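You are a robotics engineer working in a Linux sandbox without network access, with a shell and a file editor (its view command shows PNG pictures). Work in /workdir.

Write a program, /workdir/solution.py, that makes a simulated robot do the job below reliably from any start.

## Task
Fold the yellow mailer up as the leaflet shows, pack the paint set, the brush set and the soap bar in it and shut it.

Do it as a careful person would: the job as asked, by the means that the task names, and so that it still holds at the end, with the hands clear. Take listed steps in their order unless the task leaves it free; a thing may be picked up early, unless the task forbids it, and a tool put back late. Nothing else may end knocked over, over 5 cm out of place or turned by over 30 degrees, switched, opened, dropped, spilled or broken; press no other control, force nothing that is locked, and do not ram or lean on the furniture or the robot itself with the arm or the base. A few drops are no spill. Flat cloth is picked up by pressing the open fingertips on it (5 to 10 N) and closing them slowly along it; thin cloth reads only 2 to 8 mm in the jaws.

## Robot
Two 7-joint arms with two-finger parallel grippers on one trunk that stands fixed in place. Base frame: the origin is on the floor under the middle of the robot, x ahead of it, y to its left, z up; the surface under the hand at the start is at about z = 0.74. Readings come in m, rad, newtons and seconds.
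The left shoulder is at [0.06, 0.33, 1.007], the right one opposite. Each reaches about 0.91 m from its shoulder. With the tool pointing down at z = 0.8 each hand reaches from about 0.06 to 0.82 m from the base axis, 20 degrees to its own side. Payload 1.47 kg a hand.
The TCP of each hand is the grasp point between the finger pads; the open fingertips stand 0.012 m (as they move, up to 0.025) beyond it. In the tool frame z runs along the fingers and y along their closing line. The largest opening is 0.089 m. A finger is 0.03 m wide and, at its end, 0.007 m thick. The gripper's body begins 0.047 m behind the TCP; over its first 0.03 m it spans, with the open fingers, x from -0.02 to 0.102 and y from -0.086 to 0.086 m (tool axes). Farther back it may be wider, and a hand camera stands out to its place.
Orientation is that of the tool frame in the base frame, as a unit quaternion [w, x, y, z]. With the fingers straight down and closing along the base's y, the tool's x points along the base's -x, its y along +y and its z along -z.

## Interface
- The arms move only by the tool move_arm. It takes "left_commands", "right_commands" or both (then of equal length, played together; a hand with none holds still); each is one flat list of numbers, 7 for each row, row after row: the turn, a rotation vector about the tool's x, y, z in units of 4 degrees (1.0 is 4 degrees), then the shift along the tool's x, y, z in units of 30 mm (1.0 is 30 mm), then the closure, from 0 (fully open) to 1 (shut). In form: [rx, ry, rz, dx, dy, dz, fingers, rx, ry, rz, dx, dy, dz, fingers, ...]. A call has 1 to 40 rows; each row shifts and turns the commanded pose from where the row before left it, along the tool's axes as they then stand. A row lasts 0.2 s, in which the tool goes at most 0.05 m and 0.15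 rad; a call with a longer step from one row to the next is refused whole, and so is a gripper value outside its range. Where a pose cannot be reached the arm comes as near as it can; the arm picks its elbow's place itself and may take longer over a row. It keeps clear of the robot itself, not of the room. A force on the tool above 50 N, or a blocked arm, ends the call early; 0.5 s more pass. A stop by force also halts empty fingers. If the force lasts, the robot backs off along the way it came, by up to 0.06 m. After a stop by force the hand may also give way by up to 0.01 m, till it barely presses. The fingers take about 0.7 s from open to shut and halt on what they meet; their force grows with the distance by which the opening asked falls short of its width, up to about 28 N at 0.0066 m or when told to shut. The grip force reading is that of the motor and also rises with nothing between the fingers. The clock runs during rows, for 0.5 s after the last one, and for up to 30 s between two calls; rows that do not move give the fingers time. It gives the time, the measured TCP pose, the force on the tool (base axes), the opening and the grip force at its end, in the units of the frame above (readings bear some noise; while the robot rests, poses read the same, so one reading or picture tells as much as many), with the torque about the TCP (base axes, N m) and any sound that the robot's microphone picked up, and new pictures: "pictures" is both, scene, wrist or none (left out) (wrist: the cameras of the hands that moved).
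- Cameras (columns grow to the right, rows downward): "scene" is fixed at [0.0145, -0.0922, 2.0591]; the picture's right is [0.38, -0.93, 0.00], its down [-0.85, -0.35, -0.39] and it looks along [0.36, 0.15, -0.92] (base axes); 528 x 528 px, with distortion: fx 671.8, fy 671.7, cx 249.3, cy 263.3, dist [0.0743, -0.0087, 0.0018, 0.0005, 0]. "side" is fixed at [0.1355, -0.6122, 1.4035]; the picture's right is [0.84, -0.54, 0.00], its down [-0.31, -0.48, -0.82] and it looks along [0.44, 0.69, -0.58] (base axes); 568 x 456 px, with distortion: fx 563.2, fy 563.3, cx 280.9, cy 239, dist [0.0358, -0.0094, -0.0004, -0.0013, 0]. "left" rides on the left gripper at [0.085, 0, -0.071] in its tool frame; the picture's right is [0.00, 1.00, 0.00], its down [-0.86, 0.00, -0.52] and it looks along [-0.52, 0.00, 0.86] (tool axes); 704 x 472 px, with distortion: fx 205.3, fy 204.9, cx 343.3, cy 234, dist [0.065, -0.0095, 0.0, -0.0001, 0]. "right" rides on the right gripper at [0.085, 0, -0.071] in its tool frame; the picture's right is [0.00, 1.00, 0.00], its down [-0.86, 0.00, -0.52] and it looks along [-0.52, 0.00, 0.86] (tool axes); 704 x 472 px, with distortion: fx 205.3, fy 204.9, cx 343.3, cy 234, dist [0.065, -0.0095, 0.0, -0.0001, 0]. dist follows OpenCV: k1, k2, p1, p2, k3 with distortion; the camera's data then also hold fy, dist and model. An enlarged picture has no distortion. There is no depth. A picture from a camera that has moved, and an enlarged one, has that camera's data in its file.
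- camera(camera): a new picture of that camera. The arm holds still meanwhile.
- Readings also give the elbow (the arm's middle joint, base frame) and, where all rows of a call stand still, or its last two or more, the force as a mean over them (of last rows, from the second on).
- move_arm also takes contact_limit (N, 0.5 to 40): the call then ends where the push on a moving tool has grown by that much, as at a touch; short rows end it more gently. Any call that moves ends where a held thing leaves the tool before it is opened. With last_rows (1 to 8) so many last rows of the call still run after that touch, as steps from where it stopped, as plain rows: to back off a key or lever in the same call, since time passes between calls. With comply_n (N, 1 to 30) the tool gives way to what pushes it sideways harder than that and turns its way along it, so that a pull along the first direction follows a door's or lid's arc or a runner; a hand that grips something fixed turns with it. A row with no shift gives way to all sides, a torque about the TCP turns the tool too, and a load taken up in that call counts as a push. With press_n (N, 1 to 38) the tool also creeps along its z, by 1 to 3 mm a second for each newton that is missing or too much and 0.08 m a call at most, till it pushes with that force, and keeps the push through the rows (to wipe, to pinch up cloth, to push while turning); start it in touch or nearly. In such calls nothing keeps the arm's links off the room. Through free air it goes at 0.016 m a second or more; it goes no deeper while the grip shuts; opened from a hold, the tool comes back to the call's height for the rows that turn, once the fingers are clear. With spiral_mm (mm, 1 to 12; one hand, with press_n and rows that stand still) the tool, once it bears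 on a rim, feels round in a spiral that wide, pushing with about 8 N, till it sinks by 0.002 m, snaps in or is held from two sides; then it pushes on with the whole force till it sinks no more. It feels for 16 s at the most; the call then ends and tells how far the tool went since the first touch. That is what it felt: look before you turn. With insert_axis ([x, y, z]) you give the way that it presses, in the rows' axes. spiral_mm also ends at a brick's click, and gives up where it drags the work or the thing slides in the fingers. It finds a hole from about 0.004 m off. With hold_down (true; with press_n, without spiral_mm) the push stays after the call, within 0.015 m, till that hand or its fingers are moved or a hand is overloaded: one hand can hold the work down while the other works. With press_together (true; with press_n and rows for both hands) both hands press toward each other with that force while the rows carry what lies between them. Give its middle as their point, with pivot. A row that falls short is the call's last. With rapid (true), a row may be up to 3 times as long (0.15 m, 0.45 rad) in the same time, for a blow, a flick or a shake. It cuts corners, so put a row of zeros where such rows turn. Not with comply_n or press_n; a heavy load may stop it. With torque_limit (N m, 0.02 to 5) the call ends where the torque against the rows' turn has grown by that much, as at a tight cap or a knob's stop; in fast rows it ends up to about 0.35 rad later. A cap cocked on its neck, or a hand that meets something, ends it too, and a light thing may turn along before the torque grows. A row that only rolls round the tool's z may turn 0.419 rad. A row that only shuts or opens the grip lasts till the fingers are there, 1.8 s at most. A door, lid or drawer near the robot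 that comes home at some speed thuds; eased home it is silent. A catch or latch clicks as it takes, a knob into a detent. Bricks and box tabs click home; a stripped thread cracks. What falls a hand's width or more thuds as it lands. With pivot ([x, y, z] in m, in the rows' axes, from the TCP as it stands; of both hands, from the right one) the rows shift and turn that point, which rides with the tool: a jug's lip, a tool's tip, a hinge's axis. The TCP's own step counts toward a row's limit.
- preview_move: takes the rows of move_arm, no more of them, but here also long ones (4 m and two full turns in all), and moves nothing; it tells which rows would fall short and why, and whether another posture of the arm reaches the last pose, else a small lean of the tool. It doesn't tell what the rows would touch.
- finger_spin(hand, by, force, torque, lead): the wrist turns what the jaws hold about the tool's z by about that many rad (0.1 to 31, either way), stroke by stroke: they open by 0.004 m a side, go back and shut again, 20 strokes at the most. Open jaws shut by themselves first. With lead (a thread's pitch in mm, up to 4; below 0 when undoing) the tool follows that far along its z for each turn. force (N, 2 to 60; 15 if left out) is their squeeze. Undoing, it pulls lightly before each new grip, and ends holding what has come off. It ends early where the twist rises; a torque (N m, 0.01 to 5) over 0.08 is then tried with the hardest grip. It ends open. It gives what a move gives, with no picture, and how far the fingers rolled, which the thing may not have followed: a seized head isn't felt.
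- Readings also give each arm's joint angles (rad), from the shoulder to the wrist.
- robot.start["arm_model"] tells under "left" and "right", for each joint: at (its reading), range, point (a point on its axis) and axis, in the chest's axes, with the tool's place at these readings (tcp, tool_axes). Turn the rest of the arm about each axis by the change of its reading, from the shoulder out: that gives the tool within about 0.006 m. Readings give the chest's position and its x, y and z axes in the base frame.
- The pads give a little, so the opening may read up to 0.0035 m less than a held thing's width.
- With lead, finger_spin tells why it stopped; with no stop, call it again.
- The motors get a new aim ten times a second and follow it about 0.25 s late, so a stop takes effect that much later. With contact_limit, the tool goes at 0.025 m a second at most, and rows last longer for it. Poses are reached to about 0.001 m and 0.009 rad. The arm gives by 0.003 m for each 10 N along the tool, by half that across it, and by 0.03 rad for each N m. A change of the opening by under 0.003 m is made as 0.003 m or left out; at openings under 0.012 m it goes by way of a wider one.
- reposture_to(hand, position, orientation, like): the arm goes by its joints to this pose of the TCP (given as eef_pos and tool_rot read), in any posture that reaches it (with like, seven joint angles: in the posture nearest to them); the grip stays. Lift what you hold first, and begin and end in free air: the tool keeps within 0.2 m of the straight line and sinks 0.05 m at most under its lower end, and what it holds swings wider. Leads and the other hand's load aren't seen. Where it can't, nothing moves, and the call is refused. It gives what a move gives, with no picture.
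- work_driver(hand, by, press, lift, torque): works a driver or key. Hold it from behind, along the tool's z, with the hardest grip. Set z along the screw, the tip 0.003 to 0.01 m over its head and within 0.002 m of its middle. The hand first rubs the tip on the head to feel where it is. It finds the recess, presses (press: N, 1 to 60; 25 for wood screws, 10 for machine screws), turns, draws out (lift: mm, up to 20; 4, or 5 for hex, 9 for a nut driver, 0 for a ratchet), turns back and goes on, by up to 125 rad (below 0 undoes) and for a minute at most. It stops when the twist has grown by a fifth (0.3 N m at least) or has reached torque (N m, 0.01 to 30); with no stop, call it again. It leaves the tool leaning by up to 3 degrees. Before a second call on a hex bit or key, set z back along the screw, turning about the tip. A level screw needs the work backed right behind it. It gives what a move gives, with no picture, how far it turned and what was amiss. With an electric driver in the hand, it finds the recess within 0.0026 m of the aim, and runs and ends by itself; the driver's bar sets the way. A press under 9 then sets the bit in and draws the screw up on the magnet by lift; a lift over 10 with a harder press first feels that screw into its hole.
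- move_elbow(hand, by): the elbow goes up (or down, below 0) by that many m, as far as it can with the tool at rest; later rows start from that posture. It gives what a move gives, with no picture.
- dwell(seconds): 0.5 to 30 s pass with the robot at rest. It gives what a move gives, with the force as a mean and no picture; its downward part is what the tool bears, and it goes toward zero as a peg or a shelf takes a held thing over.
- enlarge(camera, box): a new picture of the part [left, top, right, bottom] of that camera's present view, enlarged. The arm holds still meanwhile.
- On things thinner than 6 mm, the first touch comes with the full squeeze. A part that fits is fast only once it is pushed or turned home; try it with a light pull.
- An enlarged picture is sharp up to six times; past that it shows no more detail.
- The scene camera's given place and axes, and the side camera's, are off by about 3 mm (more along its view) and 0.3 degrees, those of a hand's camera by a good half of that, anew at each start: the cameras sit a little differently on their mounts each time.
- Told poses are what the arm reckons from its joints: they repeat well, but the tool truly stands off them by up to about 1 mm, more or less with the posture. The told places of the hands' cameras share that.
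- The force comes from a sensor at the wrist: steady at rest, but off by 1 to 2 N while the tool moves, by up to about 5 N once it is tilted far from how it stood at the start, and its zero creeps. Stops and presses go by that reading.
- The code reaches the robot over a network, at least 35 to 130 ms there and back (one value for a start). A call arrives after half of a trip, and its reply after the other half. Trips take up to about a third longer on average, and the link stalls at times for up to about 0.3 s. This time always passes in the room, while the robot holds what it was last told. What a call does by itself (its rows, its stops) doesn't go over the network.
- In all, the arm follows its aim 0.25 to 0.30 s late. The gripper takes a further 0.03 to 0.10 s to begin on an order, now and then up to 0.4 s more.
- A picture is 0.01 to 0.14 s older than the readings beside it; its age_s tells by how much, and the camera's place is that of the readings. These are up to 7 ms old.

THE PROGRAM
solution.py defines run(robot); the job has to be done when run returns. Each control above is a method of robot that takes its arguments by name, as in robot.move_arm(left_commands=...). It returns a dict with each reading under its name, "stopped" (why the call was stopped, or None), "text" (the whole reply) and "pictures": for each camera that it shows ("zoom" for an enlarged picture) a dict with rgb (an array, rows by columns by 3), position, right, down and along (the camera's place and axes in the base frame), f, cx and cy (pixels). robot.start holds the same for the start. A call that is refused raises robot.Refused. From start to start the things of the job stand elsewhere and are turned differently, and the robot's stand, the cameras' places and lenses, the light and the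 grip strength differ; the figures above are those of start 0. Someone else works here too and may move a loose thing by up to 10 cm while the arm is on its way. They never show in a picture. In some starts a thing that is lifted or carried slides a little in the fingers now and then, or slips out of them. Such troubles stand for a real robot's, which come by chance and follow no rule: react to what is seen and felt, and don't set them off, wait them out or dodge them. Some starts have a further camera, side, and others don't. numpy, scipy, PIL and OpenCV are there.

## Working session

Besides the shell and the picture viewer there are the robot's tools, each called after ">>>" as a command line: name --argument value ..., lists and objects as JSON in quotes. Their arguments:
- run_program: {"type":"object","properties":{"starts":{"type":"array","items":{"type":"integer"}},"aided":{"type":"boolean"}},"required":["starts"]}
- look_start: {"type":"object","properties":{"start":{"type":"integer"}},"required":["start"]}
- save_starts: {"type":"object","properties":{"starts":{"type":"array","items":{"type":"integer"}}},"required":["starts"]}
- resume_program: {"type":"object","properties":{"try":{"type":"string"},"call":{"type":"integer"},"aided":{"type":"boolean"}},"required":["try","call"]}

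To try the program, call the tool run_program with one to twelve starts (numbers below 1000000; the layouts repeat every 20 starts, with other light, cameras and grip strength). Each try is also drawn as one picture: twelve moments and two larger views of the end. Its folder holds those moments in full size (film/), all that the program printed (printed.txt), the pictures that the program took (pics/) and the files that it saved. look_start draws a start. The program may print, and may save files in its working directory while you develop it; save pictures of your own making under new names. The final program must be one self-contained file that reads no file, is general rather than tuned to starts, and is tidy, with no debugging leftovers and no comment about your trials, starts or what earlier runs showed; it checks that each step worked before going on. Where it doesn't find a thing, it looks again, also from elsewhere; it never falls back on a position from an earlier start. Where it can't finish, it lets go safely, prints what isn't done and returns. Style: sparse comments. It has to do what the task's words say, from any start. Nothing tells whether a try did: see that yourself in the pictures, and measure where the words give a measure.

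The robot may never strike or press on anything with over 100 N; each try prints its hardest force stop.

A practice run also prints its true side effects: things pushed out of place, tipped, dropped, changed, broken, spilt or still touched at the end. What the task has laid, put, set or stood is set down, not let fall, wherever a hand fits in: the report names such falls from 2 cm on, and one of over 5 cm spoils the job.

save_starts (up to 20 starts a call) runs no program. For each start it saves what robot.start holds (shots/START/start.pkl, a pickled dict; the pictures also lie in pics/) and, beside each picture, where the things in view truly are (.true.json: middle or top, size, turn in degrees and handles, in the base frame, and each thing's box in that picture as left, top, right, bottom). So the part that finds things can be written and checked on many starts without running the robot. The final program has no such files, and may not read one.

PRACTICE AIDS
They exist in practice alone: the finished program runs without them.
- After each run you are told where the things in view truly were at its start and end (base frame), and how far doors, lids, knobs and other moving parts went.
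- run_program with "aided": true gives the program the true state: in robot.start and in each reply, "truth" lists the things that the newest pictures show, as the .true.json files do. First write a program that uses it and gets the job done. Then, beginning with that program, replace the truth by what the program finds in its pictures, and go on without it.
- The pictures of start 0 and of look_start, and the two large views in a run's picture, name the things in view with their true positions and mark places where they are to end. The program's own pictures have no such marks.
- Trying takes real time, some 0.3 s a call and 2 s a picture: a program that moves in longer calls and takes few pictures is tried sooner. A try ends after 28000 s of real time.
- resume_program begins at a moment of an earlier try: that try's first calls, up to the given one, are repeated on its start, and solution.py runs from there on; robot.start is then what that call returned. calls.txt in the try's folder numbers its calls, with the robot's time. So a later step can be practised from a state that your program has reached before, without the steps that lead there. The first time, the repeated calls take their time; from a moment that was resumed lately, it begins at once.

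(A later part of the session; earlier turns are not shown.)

View /tmp/m_scene.png

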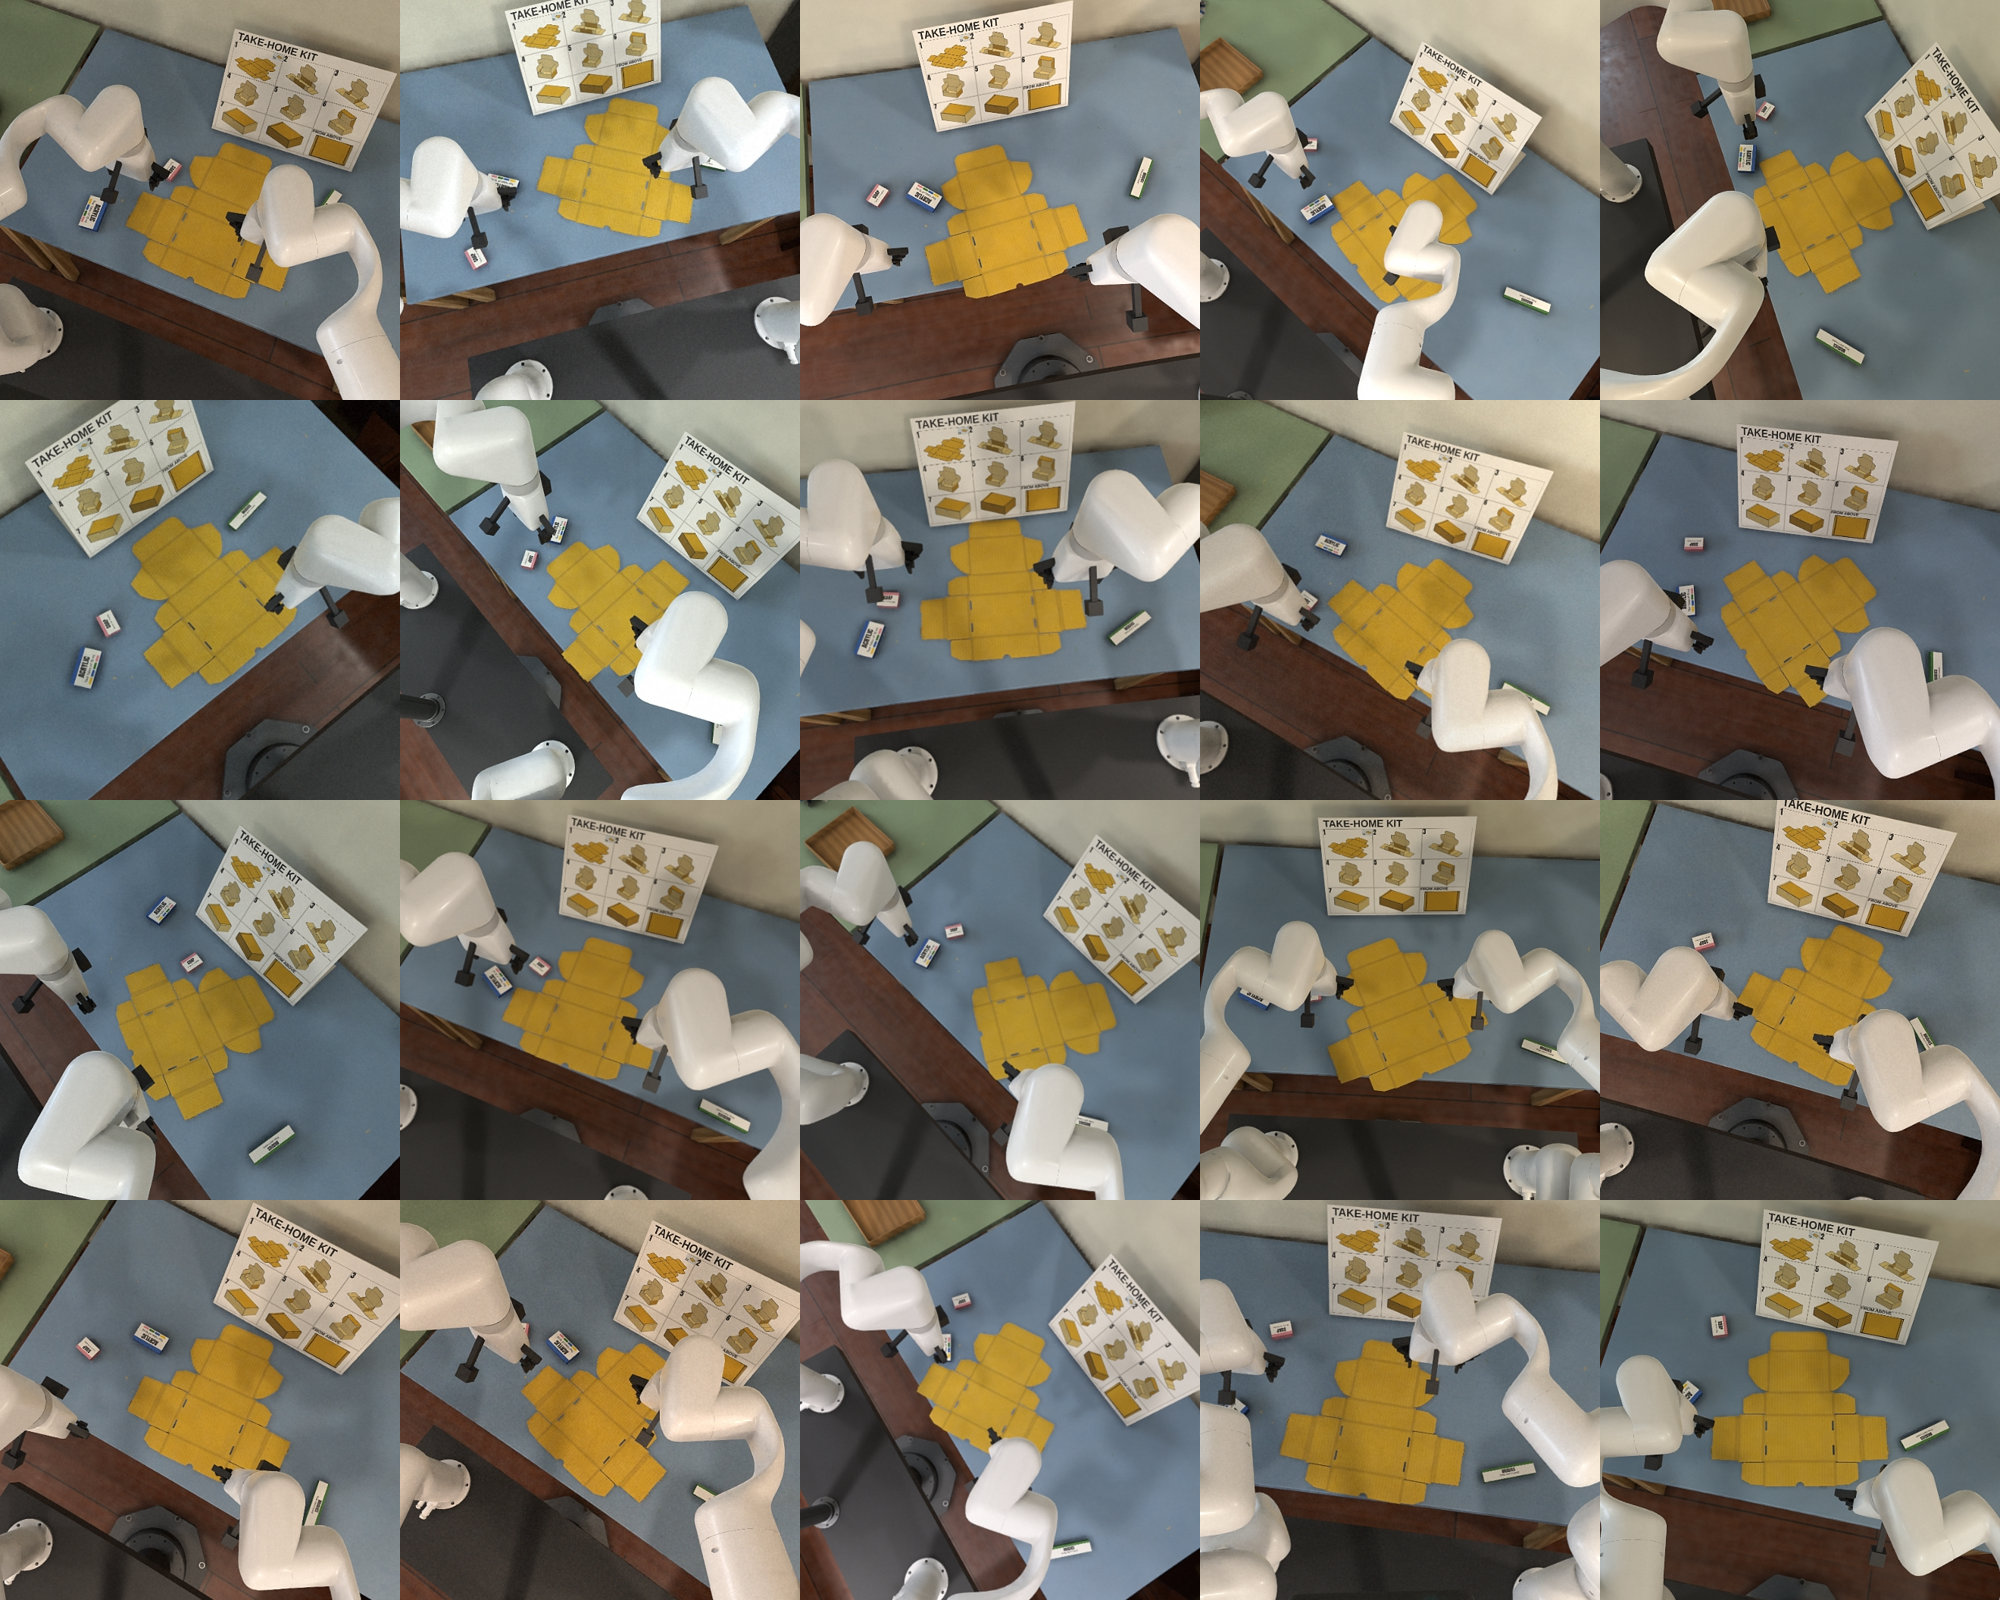

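```bash
cd /workdir; cat > solution.py <<'E'
import json, pickle, numpy as np
from PIL import Image
def run(robot):
    print(json.dumps(robot.start.get('truth'),indent=0)[:200])
    for t in robot.start['truth'] if isinstance(robot.start['truth'],list) else robot.start['truth']['things']: print(t)
    P={}
    for n,b in dict(leaf=[140,0,370,180],l1=[140,10,260,100],l2=[240,0,360,90],l3=[150,80,270,170],l4=[250,70,370,160],box=[150,170,400,420],b1=[155,280,275,400],b2=[270,260,390,380],b3=[180,180,320,320]).items():
        r=robot.enlarge(camera='scene',box=b)
        P[n]=r['pictures']['zoom']
        print(n,{k:(v if k!='rgb' else v.shape) for k,v in P[n].items()}, r['clock'] if 'clock' in r else r['text'])
    pickle.dump(P,open('zooms.pkl','wb'))
E
```

```text
(no output)
```

>>> run_program --starts '[2]' --aided true

```text
start 2: the program ran to its end; ended at 1 s after 9 calls; force stops 0; side effects: none; picture: runs/002_start2/film.png
truly, at the start (base frame, m): yellow mailer middle [0.526, 0.121, 0.741], turned -83.0 degrees; paint set middle [0.699, 0.333, 0.749], turned 50.0 degrees; yellow mailer inside top [0.53, 0.122, 0.743], turned -83.0 degrees; brush set middle [0.651, -0.304, 0.748], turned 147.0 degrees; soap bar middle [0.726, 0.465, 0.749], turned -40.0 degrees; yellow mailer left inner wall middle [0.504, 0.314, 0.741], turned to 0.0 degrees (shut 90.0, open 0.0); yellow mailer left wall top middle [0.508, 0.28, 0.741], turned to 0.0 degrees (shut 90.0, open 0.0); yellow mailer left outer wall middle [0.512, 0.245, 0.741], turned to 0.0 degrees (shut 90.0, open 0.0); yellow mailer left back ear middle [0.604, 0.248, 0.741], turned to 0.0 degrees (shut 90.0, open 0.0); yellow mailer left front ear middle [0.422, 0.227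, 0.741], turned to -0.0 degrees (shut 90.0, open 0.0); yellow mailer right front ear middle [0.448, -0.006, 0.741], turned to -0.0 degrees (shut 90.0, open 0.0); yellow mailer front wall middle [0.434, 0.111, 0.741], turned to 0.0 degrees (shut 90.0, open 0.0); yellow mailer right outer wall middle [0.54, -0.003, 0.741], turned to 0.0 degrees (shut 90.0, open 0.0); yellow mailer right wall top middle [0.544, -0.038, 0.741], turned to 0.0 degrees (shut 90.0, open 0.0); yellow mailer left lid wing middle [0.698, 0.247, 0.741], turned to 0.0 degrees (shut 90.0, open 0.0); yellow mailer right inner wall middle [0.548, -0.072, 0.741], turned to 0.0 degrees (shut 90.0, open 0.0)
truly, at the end (base frame, m): yellow mailer middle [0.526, 0.121, 0.741], turned -83.0 degrees; paint set middle [0.699, 0.333, 0.749], turned 50.0 degrees; yellow mailer inside top [0.53, 0.122, 0.743], turned -83.0 degrees; brush set middle [0.651, -0.304, 0.748], turned 147.0 degrees; soap bar middle [0.726, 0.465, 0.749], turned -40.0 degrees; yellow mailer left inner wall middle [0.504, 0.314, 0.741], turned to 0.0 degrees (shut 90.0, open 0.0); yellow mailer left wall top middle [0.508, 0.28, 0.741], turned to 0.0 degrees (shut 90.0, open 0.0); yellow mailer left outer wall middle [0.512, 0.245, 0.741], turned to 0.0 degrees (shut 90.0, open 0.0); yellow mailer left back ear middle [0.604, 0.248, 0.741], turned to 0.0 degrees (shut 90.0, open 0.0); yellow mailer left front ear middle [0.422, 0.227, 0.741], turned to -0.0 degrees (shut 90.0, open 0.0); yellow mailer right front ear middle [0.448, -0.006, 0.741], turned to -0.0 degrees (shut 90.0, open 0.0); yellow mailer front wall middle [0.434, 0.111, 0.741], turned to 0.0 degrees (shut 90.0, open 0.0); yellow mailer right outer wall middle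 [0.54, -0.003, 0.741], turned to 0.0 degrees (shut 90.0, open 0.0); yellow mailer right wall top middle [0.544, -0.038, 0.741], turned to 0.0 degrees (shut 90.0, open 0.0); yellow mailer left lid wing middle [0.698, 0.247, 0.741], turned to 0.0 degrees (shut 90.0, open 0.0); yellow mailer right inner wall middle [0.548, -0.072, 0.741], turned to 0.0 degrees (shut 90.0, open 0.0)
truly, parts that move: yellow mailer left inner wall turns from 90 (shut) to 0 (open) degrees: 0 at the start, 0 to 0 on the way, 0 at the end; yellow mailer left wall top turns from 90 (shut) to 0 (open) degrees: 0 at the start, 0 to 0 on the way, 0 at the end; yellow mailer left outer wall turns from 90 (shut) to 0 (open) degrees: 0 at the start, 0 to 0 on the way, 0 at the end; yellow mailer left back ear turns from 90 (shut) to 0 (open) degrees: 0 at the start, 0 to 0 on the way, 0 at the end; yellow mailer left front ear turns from 90 (shut) to 0 (open) degrees: -0 at the start, -0 to -0 on the way, -0 at the end; yellow mailer right front ear turns from 90 (shut) to 0 (open) degrees: -0 at the start, -0 to -0 on the way, -0 at the end; yellow mailer front wall turns from 90 (shut) to 0 (open) degrees: 0 at the start, 0 to 0 on the way, 0 at the end; yellow mailer right outer wall turns from 90 (shut) to 0 (open) degrees: 0 at the start, 0 to 0 on the way, 0 at the end
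, 3)} 2.31 times; it has an f, cx and cy of its own
l1 {'position': array([0.345 , 0.2016, 1.7903]), 'right': array([-0.171 , -0.9853,  0.    ]), 'down': array([-0.9414,  0.1634, -0.2952]), 'along': array([ 0.2909, -0.0505, -0.9554]), 'f': 2189.8, 'cx': 480.9, 'cy': 1177.8, 'age_s': 0.046, 'rgb': (528, 528, 3)} 4.44 times; it has an f, cx and cy of its own
l2 {'position': array([0.345 , 0.2016, 1.7903]), 'right': array([-0.171 , -0.9853,  0.    ]), 'down': array([-0.9414,  0.1634, -0.2952]), 'along': array([ 0.2909, -0.0505, -0.9554]), 'f': 2193.0, 'cx': 41.0, 'cy': 1222.0, 'age_s': 0.039, 'rgb': (528, 528, 3)} 4.45 times; it has an f, cx and cy of its own
l3 {'position': array([0.345 , 0.2016, 1.7903]), 'right': array([-0.171 , -0.9853,  0.    ]), 'down': array([-0.9414,  0.1634, -0.2952]), 'along': array([ 0.2909, -0.0505, -0.9554]), 'f': 2177.6, 'cx': 436.7, 'cy': 871.3, 'age_s': 0.032, 'rgb': (528, 528, 3)} 4.42 times; it has an f, cx and cy of its own
l4 {'position': array([0.345 , 0.2016, 1.7903]), 'right': array([-0.171 , -0.9853,  0.    ]), 'down': array([-0.9414,  0.1634, -0.2952]), 'along': array([ 0.2909, -0.0505, -0.9554]), 'f': 2183.7, 'cx': -3.1, 'cy': 916.1, 'age_s': 0.026, 'rgb': (528, 528, 3)} 4.43 times; it has an f, cx and cy of its own
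box {'position': array([0.345 , 0.2016, 1.7903]), 'right': array([-0.171 , -0.9853,  0.    ]), 'down': array([-0.9414,  0.1634, -0.2952]), 'along': array([ 0.2909, -0.0505, -0.9554]), 'f': 1046.5, 'cx': 210.1, 'cy': 197.9, 'age_s': 0.029, 'rgb': (528, 528, 3)} 2.12 times; it has an f, cx and cy of its own
b1 {'position': array([0.345 , 0.2016, 1.7903]), 'right': array([-0.171 , -0.9853,  0.    ]), 'down': array([-0.9414,  0.1634, -0.2952]), 'along': array([ 0.2909, -0.0505, -0.9554]), 'f': 2173.0, 'cx': 414.7, 'cy': -72.1, 'age_s': 0.032, 'rgb': (528, 528, 3)} 4.41 times; it has an f, cx and cy of its own
b2 {'position': array([0.345 , 0.2016, 1.7903]), 'right': array([-0.171 , -0.9853,  0.    ]), 'down': array([-0.9414,  0.1634, -0.2952]), 'along': array([ 0.2909, -0.0505, -0.9554]), 'f': 2177.6, 'cx': -90.6, 'cy': 14.7, 'age_s': 0.025, 'rgb': (528, 528, 3)} 4.42 times; it has an f, cx and cy of its own
b3 {'position': array([0.345 , 0.2016, 1.7903]), 'right': array([-0.171 , -0.9853,  0.    ]), 'down': array([-0.9414,  0.1634, -0.2952]), 'along': array([ 0.2909, -0.0505, -0.9554]), 'f': 1860.2, 'cx': 261.4, 'cy': 314.1, 'age_s': 0.038, 'rgb': (528, 528, 3)} 3.78 times; it has an f, cx and cy of its own
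```

```bash
cd /workdir; ls -R runs/002_start2 | head -50; cat runs/002_start2/printed.txt | head -50; python3 -c "
import pickle,numpy as np
from PIL import Image
P=pickle.load(open('runs/002_start2/zooms.pkl','rb'))
W=np.vstack([np.hstack([P['l1']['rgb'],P['l2']['rgb']]),np.hstack([P['l3']['rgb'],P['l4']['rgb']])])
Image.fromarray(W).resize((1584,1584),Image.LANCZOS).save('/tmp/a.png')
W=np.vstack([np.hstack([P['box']['rgb'],P['b3']['rgb']]),np.hstack([P['b1']['rgb'],P['b2']['rgb']])])
Image.fromarray(W).resize((1584,1584),Image.LANCZOS).save('/tmp/b.png')
"
```

```text
runs/002_start2:
calls.txt
film
film.png
pics
printed.txt
solution.py
zooms.pkl

runs/002_start2/film:
00_0s.png
01_0s.png
02_0s.png
03_0s.png
04_0s.png
05_0s.png
06_1s.png
07_1s.png
08_1s.png
09_1s.png
10_1s.png
11_1s.png

runs/002_start2/pics:
000_left.json
000_left.png
000_right.json
000_right.png
000_scene.json
000_scene.png
000_side.json
000_side.png
001_zoom.json
001_zoom.png
002_zoom.json
002_zoom.png
003_zoom.json
003_zoom.png
004_zoom.json
004_zoom.png
005_zoom.json
005_zoom.png
006_zoom.json
006_zoom.png
007_zoom.json
007_zoom.png
008_zoom.json
008_zoom.png
009_zoom.json
009_zoom.png
[
{
"name": "yellow mailer",
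"centre": [
0.526,
0.121,
0.741
],
"size": [
0.186,
0.123,
0.003
],
"yaw": -83.0,
"tilt": 0,
"foot_top_z": [
0.74,
0.743
]
},
{
"name": "paint set",
"centre": [
0.699,
0.3
{'name': 'yellow mailer', 'centre': [0.526, 0.121, 0.741], 'size': [0.186, 0.123, 0.003], 'yaw': -83.0, 'tilt': 0, 'foot_top_z': [0.74, 0.743]}
{'name': 'paint set', 'centre': [0.699, 0.333, 0.749], 'size': [0.092, 0.052, 0.018], 'yaw': 50.0, 'tilt': 0, 'foot_top_z': [0.74, 0.758]}
{'name': 'yellow mailer inside', 'top': [0.53, 0.122, 0.743], 'size': [0.142, 0.096], 'yaw': -83.0}
{'name': 'brush set', 'centre': [0.651, -0.304, 0.748], 'size': [0.128, 0.03, 0.016], 'yaw': 147.0, 'tilt': 0, 'foot_top_z': [0.74, 0.756]}
{'name': 'soap bar', 'centre': [0.726, 0.465, 0.749], 'size': [0.056, 0.04, 0.018], 'yaw': -40.0, 'tilt': 0, 'foot_top_z': [0.74, 0.758]}
{'name': 'yellow mailer left inner wall', 'centre': [0.504, 0.314, 0.741], 'handles': [[0.501, 0.337, 0.741]], 'moves': 'turns', 'axis': [0.99, 0.11, 0.0], 'pivot': [0.508, 0.283, 0.741], 'now': 0.0, 'shut_open': [90.0, 0.0]}
{'name': 'yellow mailer left wall top', 'centre': [0.508, 0.28, 0.741], 'moves': 'turns', 'axis': [0.99, 0.11, 0.0], 'pivot': [0.508, 0.277, 0.741], 'now': 0.0, 'shut_open': [90.0, 0.0]}
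{'name': 'yellow mailer left outer wall', 'centre': [0.512, 0.245, 0.741], 'moves': 'turns', 'axis': [0.99, 0.11, 0.0], 'pivot': [0.516, 0.214, 0.741], 'now': 0.0, 'shut_open': [90.0, 0.0]}
{'name': 'yellow mailer left back ear', 'centre': [0.604, 0.248, 0.741], 'handles': [[0.598, 0.27, 0.741]], 'moves': 'turns', 'axis': [0.99, 0.11, 0.0], 'pivot': [0.609, 0.221, 0.741], 'now': 0.0, 'shut_open': [90.0, 0.0]}
{'name': 'yellow mailer left front ear', 'centre': [0.422, 0.227, 0.741], 'handles': [[0.423, 0.25, 0.741]], 'moves': 'turns', 'axis': [0.99, 0.11, 0.0], 'pivot': [0.423, 0.2, 0.741], 'now': -0.0, 'shut_open': [90.0, 0.0]}
{'name': 'yellow mailer right front ear', 'centre': [0.448, -0.006, 0.741], 'handles': [[0.455, -0.027, 0.741]], 'moves': 'turns', 'axis': [-0.99, -0.11, 0.0], 'pivot': [0.443, 0.021, 0.741], 'now': -0.0, 'shut_open': [90.0, 0.0]}
{'name': 'yellow mailer front wall', 'centre': [0.434, 0.111, 0.741], 'moves': 'turns', 'axis': [-0.11, 0.99, 0.0], 'pivot': [0.465, 0.114, 0.741], 'now': 0.0, 'shut_open': [90.0, 0.0]}
{'name': 'yellow mailer right outer wall', 'centre': [0.54, -0.003, 0.741], 'moves': 'turns', 'axis': [-0.99, -0.11, 0.0], 'pivot': [0.537, 0.029, 0.741], 'now': 0.0, 'shut_open': [90.0, 0.0]}
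{'name': 'yellow mailer right wall top', 'centre': [0.544, -0.038, 0.741], 'moves': 'turns', 'axis': [-0.99, -0.11, 0.0], 'pivot': [0.544, -0.034, 0.741], 'now': 0.0, 'shut_open': [90.0, 0.0]}
{'name': 'yellow mailer left lid wing', 'centre': [0.698, 0.247, 0.741], 'handles': [[0.709, 0.271, 0.741]], 'moves': 'turns', 'axis': [0.99, 0.11, 0.0], 'pivot': [0.698, 0.224, 0.741], 'now': 0.0, 'shut_open': [90.0, 0.0]}
{'name': 'yellow mailer right inner wall', 'centre': [0.548, -0.072, 0.741], 'handles': [[0.551, -0.095, 0.741]], 'moves': 'turns', 'axis': [-0.99, -0.11, 0.0], 'pivot': [0.545, -0.041, 0.741], 'now': 0.0, 'shut_open': [90.0, 0.0]}
leaf {'position': array([0.345 , 0.2016, 1.7903]), 'right': array([-0.171 , -0.9853,  0.    ]), 'down': array([-0.9414,  0.1634, -0.2952]), 'along': array([ 0.2909, -0.0505, -0.9554]), 'f': 1137.1, 'cx': 251.0, 'cy': 635.0, 'age_s': 0.019, 'rgb': (528, 528, 3)} 2.31 times; it has an f, cx and cy of its own
l1 {'position': array([0.345 , 0.2016, 1.7903]), 'right': array([-0.171 , -0.9853,  0.    ]), 'down': array([-0.9414,  0.1634, -0.2952]), 'along': array([ 0.2909, -0.0505, -0.9554]), 'f': 2189.8, 'cx': 480.9, 'cy': 1177.8, 'age_s': 0.046, 'rgb': (528, 528, 3)} 4.44 times; it has an f, cx and cy of its own
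l2 {'position': array([0.345 , 0.2016, 1.7903]), 'right': array([-0.171 , -0.9853,  0.    ]), 'down': array([-0.9414,  0.1634, -0.2952]), 'along': array([ 0.2909, -0.0505, -0.9554]), 'f': 2193.0, 'cx': 41.0, 'cy': 1222.0, 'age_s': 0.039, 'rgb': (528, 528, 3)} 4.45 times; it has an f, cx and cy of its own
l3 {'position': array([0.345 , 0.2016, 1.7903]), 'right': array([-0.171 , -0.9853,  0.    ]), 'down': array([-0.9414,  0.1634, -0.2952]), 'along': array([ 0.2909, -0.0505, -0.9554]), 'f': 2177.6, 'cx': 436.7, 'cy': 871.3, 'age_s': 0.032, 'rgb': (528, 528, 3)} 4.42 times; it has an f, cx and cy of its own
l4 {'position': array([0.345 , 0.2016, 1.7903]), 'right': array([-0.171 , -0.9853,  0.    ]), 'down': array([-0.9414,  0.1634, -0.2952]), 'along': array([ 0.2909, -0.0505, -0.9554]), 'f': 2183.7, 'cx': -3.1, 'cy': 916.1, 'age_s': 0.026, 'rgb': (528, 528, 3)} 4.43 times; it has an f, cx and cy of its own
box {'position': array([0.345 , 0.2016, 1.7903]), 'right': array([-0.171 , -0.9853,  0.    ]), 'down': array([-0.9414,  0.1634, -0.2952]), 'along': array([ 0.2909, -0.0505, -0.9554]), 'f': 1046.5, 'cx': 210.1, 'cy': 197.9, 'age_s': 0.029, 'rgb': (528, 528, 3)} 2.12 times; it has an f, cx and cy of its own
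b1 {'position': array([0.345 , 0.2016, 1.7903]), 'right': array([-0.171 , -0.9853,  0.    ]), 'down': array([-0.9414,  0.1634, -0.2952]), 'along': array([ 0.2909, -0.0505, -0.9554]), 'f': 2173.0, 'cx': 414.7, 'cy': -72.1, 'age_s': 0.032, 'rgb': (528, 528, 3)} 4.41 times; it has an f, cx and cy of its own
b2 {'position': array([0.345 , 0.2016, 1.7903]), 'right': array([-0.171 , -0.9853,  0.    ]), 'down': array([-0.9414,  0.1634, -0.2952]), 'along': array([ 0.2909, -0.0505, -0.9554]), 'f': 2177.6, 'cx': -90.6, 'cy': 14.7, 'age_s': 0.025, 'rgb': (528, 528, 3)} 4.42 times; it has an f, cx and cy of its own
b3 {'position': array([0.345 , 0.2016, 1.7903]), 'right': array([-0.171 , -0.9853,  0.    ]), 'down': array([-0.9414,  0.1634, -0.2952]), 'along': array([ 0.2909, -0.0505, -0.9554]), 'f': 1860.2, 'cx': 261.4, 'cy': 314.1, 'age_s': 0.038, 'rgb': (528, 528, 3)} 3.78 times; it has an f, cx and cy of its own
```

View /tmp/a.png

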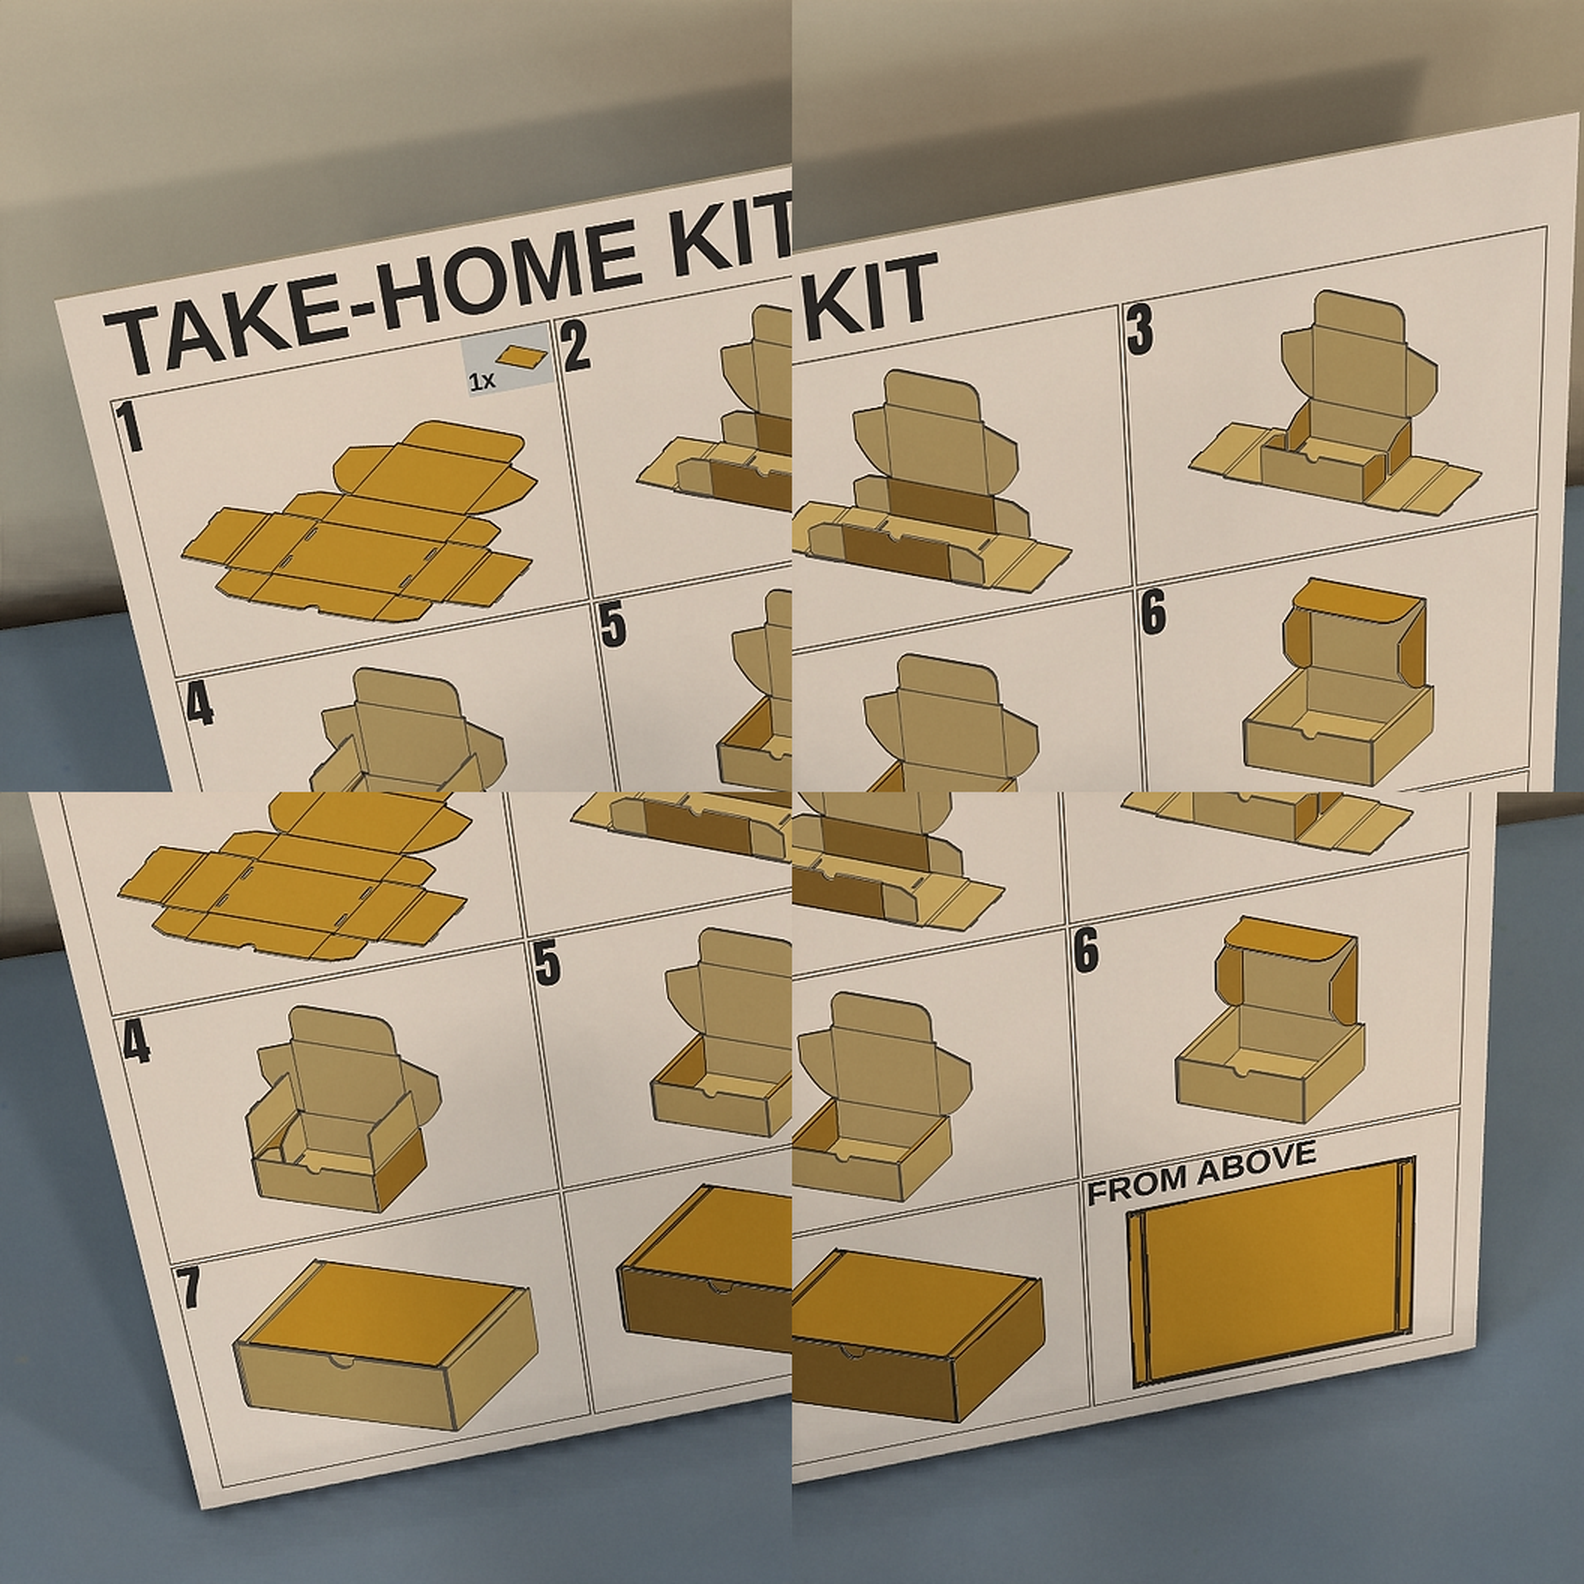

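View /tmp/b.png

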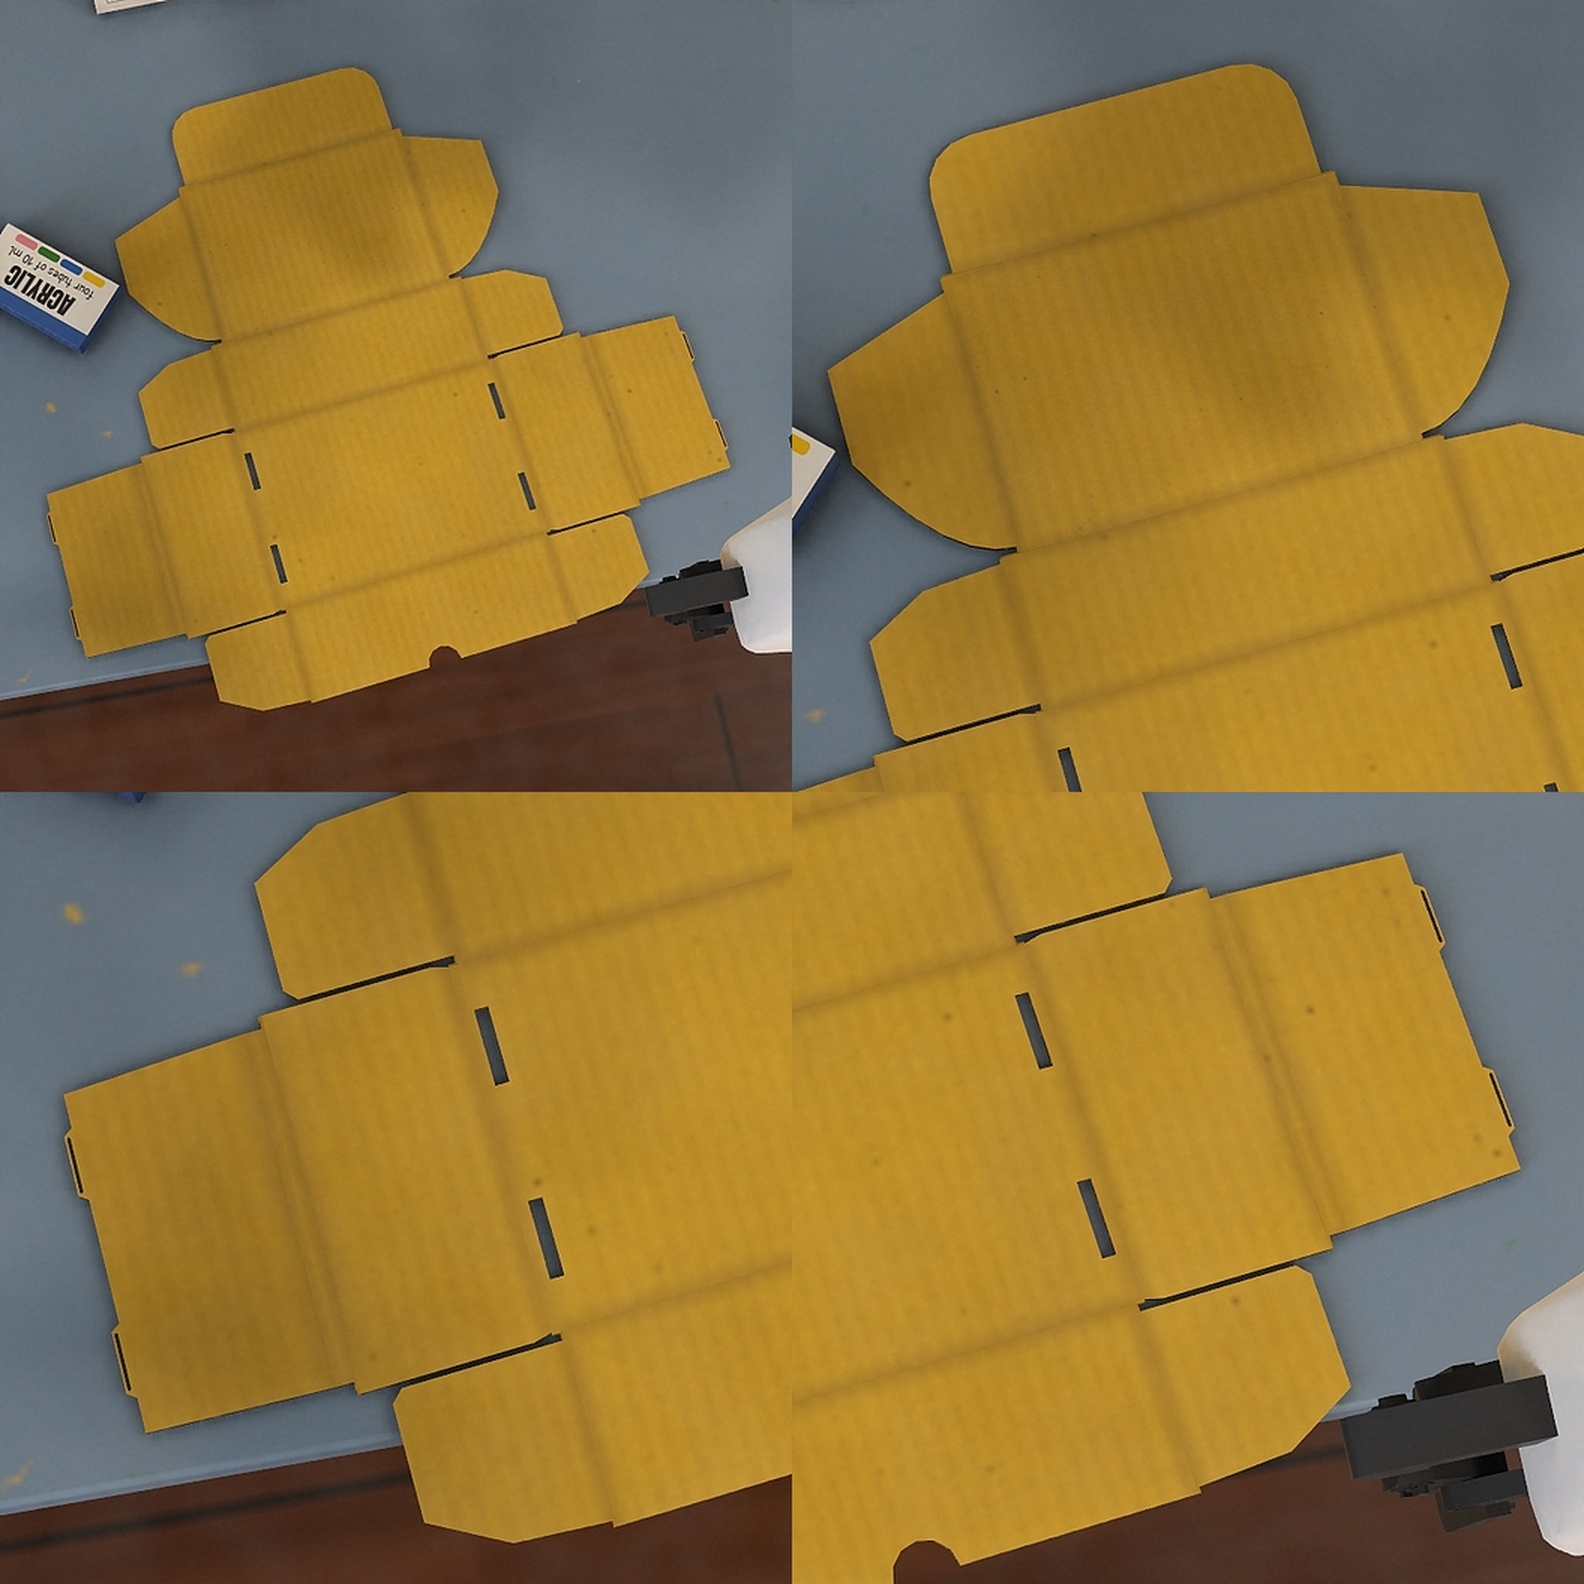

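```bash
cd /workdir; mkdir -p dev; cat > dev/rect.py <<'E'
import pickle,numpy as np,cv2
from PIL import Image
P=pickle.load(open('runs/002_start2/zooms.pkl','rb'))
def proj(p,X):
    d=X-p['position']; z=d@p['along']
    return p['f']*(d@p['right'])/z+p['cx'],p['f']*(d@p['down'])/z+p['cy']
a=np.radians(6.6);c=np.array([.526,.121,.743])
U=np.array([np.cos(a),np.sin(a),0]);V=np.array([-np.sin(a),np.cos(a),0])
S=3.2
us=np.arange(320,-140,-1/S);vs=np.arange(240,-240,-1/S)
X=c+us[:,None,None]/1e3*U+vs[None,:,None]/1e3*V
out=None
for n in ['box','b3','b1','b2']:
    x,y=proj(P[n],X)
    im=cv2.remap(P[n]['rgb'],x.astype('f4'),y.astype('f4'),cv2.INTER_CUBIC)
    m=(x>1)&(x<526)&(y>1)&(y<526)
    if out is None: out=im
    out[m]=im[m]
np.save('/tmp/rect.npy',out)
o=out.copy()
for u in range(-140,321,20):
    y=int((320-u)*S); cv2.line(o,(0,y),(o.shape[1],y),(255,255,255),1); cv2.putText(o,str(u),(2,y-2),0,.5,(0,0,0),1)
for v in range(-240,241,20):
    x=int((240-v)*S); cv2.line(o,(x,0),(x,o.shape[0]),(255,255,255),1); cv2.putText(o,str(v),(x+2,12),0,.5,(0,0,0),1)
o=cv2.addWeighted(o,.4,out,.6,0)
Image.fromarray(o).save('/tmp/a.png')
m=((out[...,0].astype(int)-out[...,2])>70).astype('u1')
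cs,h=cv2.findContours(m,cv2.RETR_CCOMP,cv2.CHAIN_APPROX_NONE)
for k in cs:
    if cv2.contourArea(k)>300:
        q=cv2.approxPolyDP(k,2.2,True)[:,0]
        print([(round(320-y/S,1),round(240-x/S,1)) for x,y in q.tolist()])
E
python3 dev/rect.py
```

```text
[(203.4, 160.0), (200.6, 162.2), (197.8, 160.9), (189.4, 152.5), (189.4, 149.4), (192.2, 147.5), (194.4, 148.4), (203.8, 157.2)]
[(242.2, 198.8), (239.4, 198.4), (231.6, 190.9), (231.2, 188.8), (233.4, 187.8), (241.9, 195.3), (242.8, 197.2)]
[(300.9, 60.6), (295.6, 68.8), (287.8, 73.4), (281.2, 74.7), (247.2, 74.7), (245.3, 80.0), (239.4, 80.6), (219.7, 133.1), (179.1, 133.1), (159.4, 121.2), (141.9, 106.9), (134.7, 97.5), (130.6, 88.4), (129.7, 81.9), (127.2, 80.6), (126.2, 87.2), (123.4, 90.0), (121.6, 120.6), (108.4, 144.7), (70.6, 145.0), (66.6, 140.9), (66.6, 89.4), (64.1, 88.8), (63.1, 93.1), (64.4, 96.6), (64.7, 107.5), (64.4, 154.7), (60.9, 155.0), (60.0, 156.9), (57.5, 221.6), (47.2, 221.9), (44.1, 225.0), (43.1, 225.0), (43.8, 223.8), (42.8, 223.1), (26.2, 223.1), (24.7, 225.0), (21.2, 221.9), (-18.4, 222.2), (-20.6, 225.0), (-21.6, 223.4), (-39.1, 223.4), (-39.1, 225.0), (-40.3, 225.0), (-42.8, 222.2), (-53.1, 222.2), (-56.6, 156.9), (-57.2, 155.6), (-60.9, 155.0), (-60.6, 90.0), (-61.6, 89.1), (-63.4, 89.7), (-63.4, 141.9), (-66.9, 145.3), (-104.7, 145.9), (-118.8, 120.9), (-120.6, 91.2), (-123.1, 88.8), (-123.4, 10.9), (-122.2, 9.1), (-117.5, 7.8), (-113.8, 4.1), (-112.5, -2.2), (-113.4, -6.2), (-117.8, -10.6), (-123.4, -12.5), (-123.4, -91.9), (-121.2, -92.5), (-119.4, -123.8), (-105.6, -148.4), (-67.8, -148.4), (-64.1, -144.7), (-64.1, -92.5), (-62.2, -91.9), (-60.6, -95.0), (-61.9, -100.3), (-62.2, -157.5), (-57.8, -159.4), (-55.0, -225.0), (-44.1, -225.6), (-41.6, -228.4), (-40.0, -228.4), (-40.6, -226.9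), (-22.8, -226.9), (-23.1, -228.4), (-25.6, -228.4), (-21.9, -228.4), (-19.4, -225.6), (20.3, -225.6), (23.4, -228.8), (25.0, -226.9), (40.6, -226.9), (42.5, -228.8), (46.2, -225.6), (55.6, -225.9), (56.6, -223.4), (59.4, -159.7), (63.1, -158.8), (63.8, -156.9), (64.1, -102.8), (62.5, -96.6), (63.4, -92.5), (65.9, -92.5), (65.9, -145.3), (69.7, -149.1), (106.6, -149.1), (109.7, -145.6), (120.9, -125.0), (123.1, -93.8), (125.9, -91.2), (126.6, -84.7), (128.8, -85.0), (130.6, -94.7), (134.1, -101.9), (139.7, -109.4), (151.2, -120.3), (165.0, -130.0), (178.8, -137.8), (217.5, -138.1), (220.0, -136.6), (237.5, -86.9), (239.1, -85.0), (244.7, -84.7), (245.6, -80.3), (246.9, -79.4), (280.9, -79.7), (287.2, -78.4), (296.2, -72.5), (300.3, -66.2), (301.9, -59.1), (302.5, 52.5)]
[(-18.4, -86.2), (-19.1, -90.9), (-44.4, -90.3), (-44.1, -85.9)]
[(-17.8, 87.2), (-17.8, 83.1), (-18.8, 82.5), (-43.4, 82.8), (-44.1, 84.4), (-43.1, 87.8)]
[(46.6, -86.9), (45.9, -90.9), (20.3, -90.6), (20.3, -86.9), (21.9, -85.9), (44.7, -85.9)]
[(46.9, 86.9), (46.9, 83.1), (45.9, 82.2), (20.9, 83.1), (21.2, 87.5)]
```

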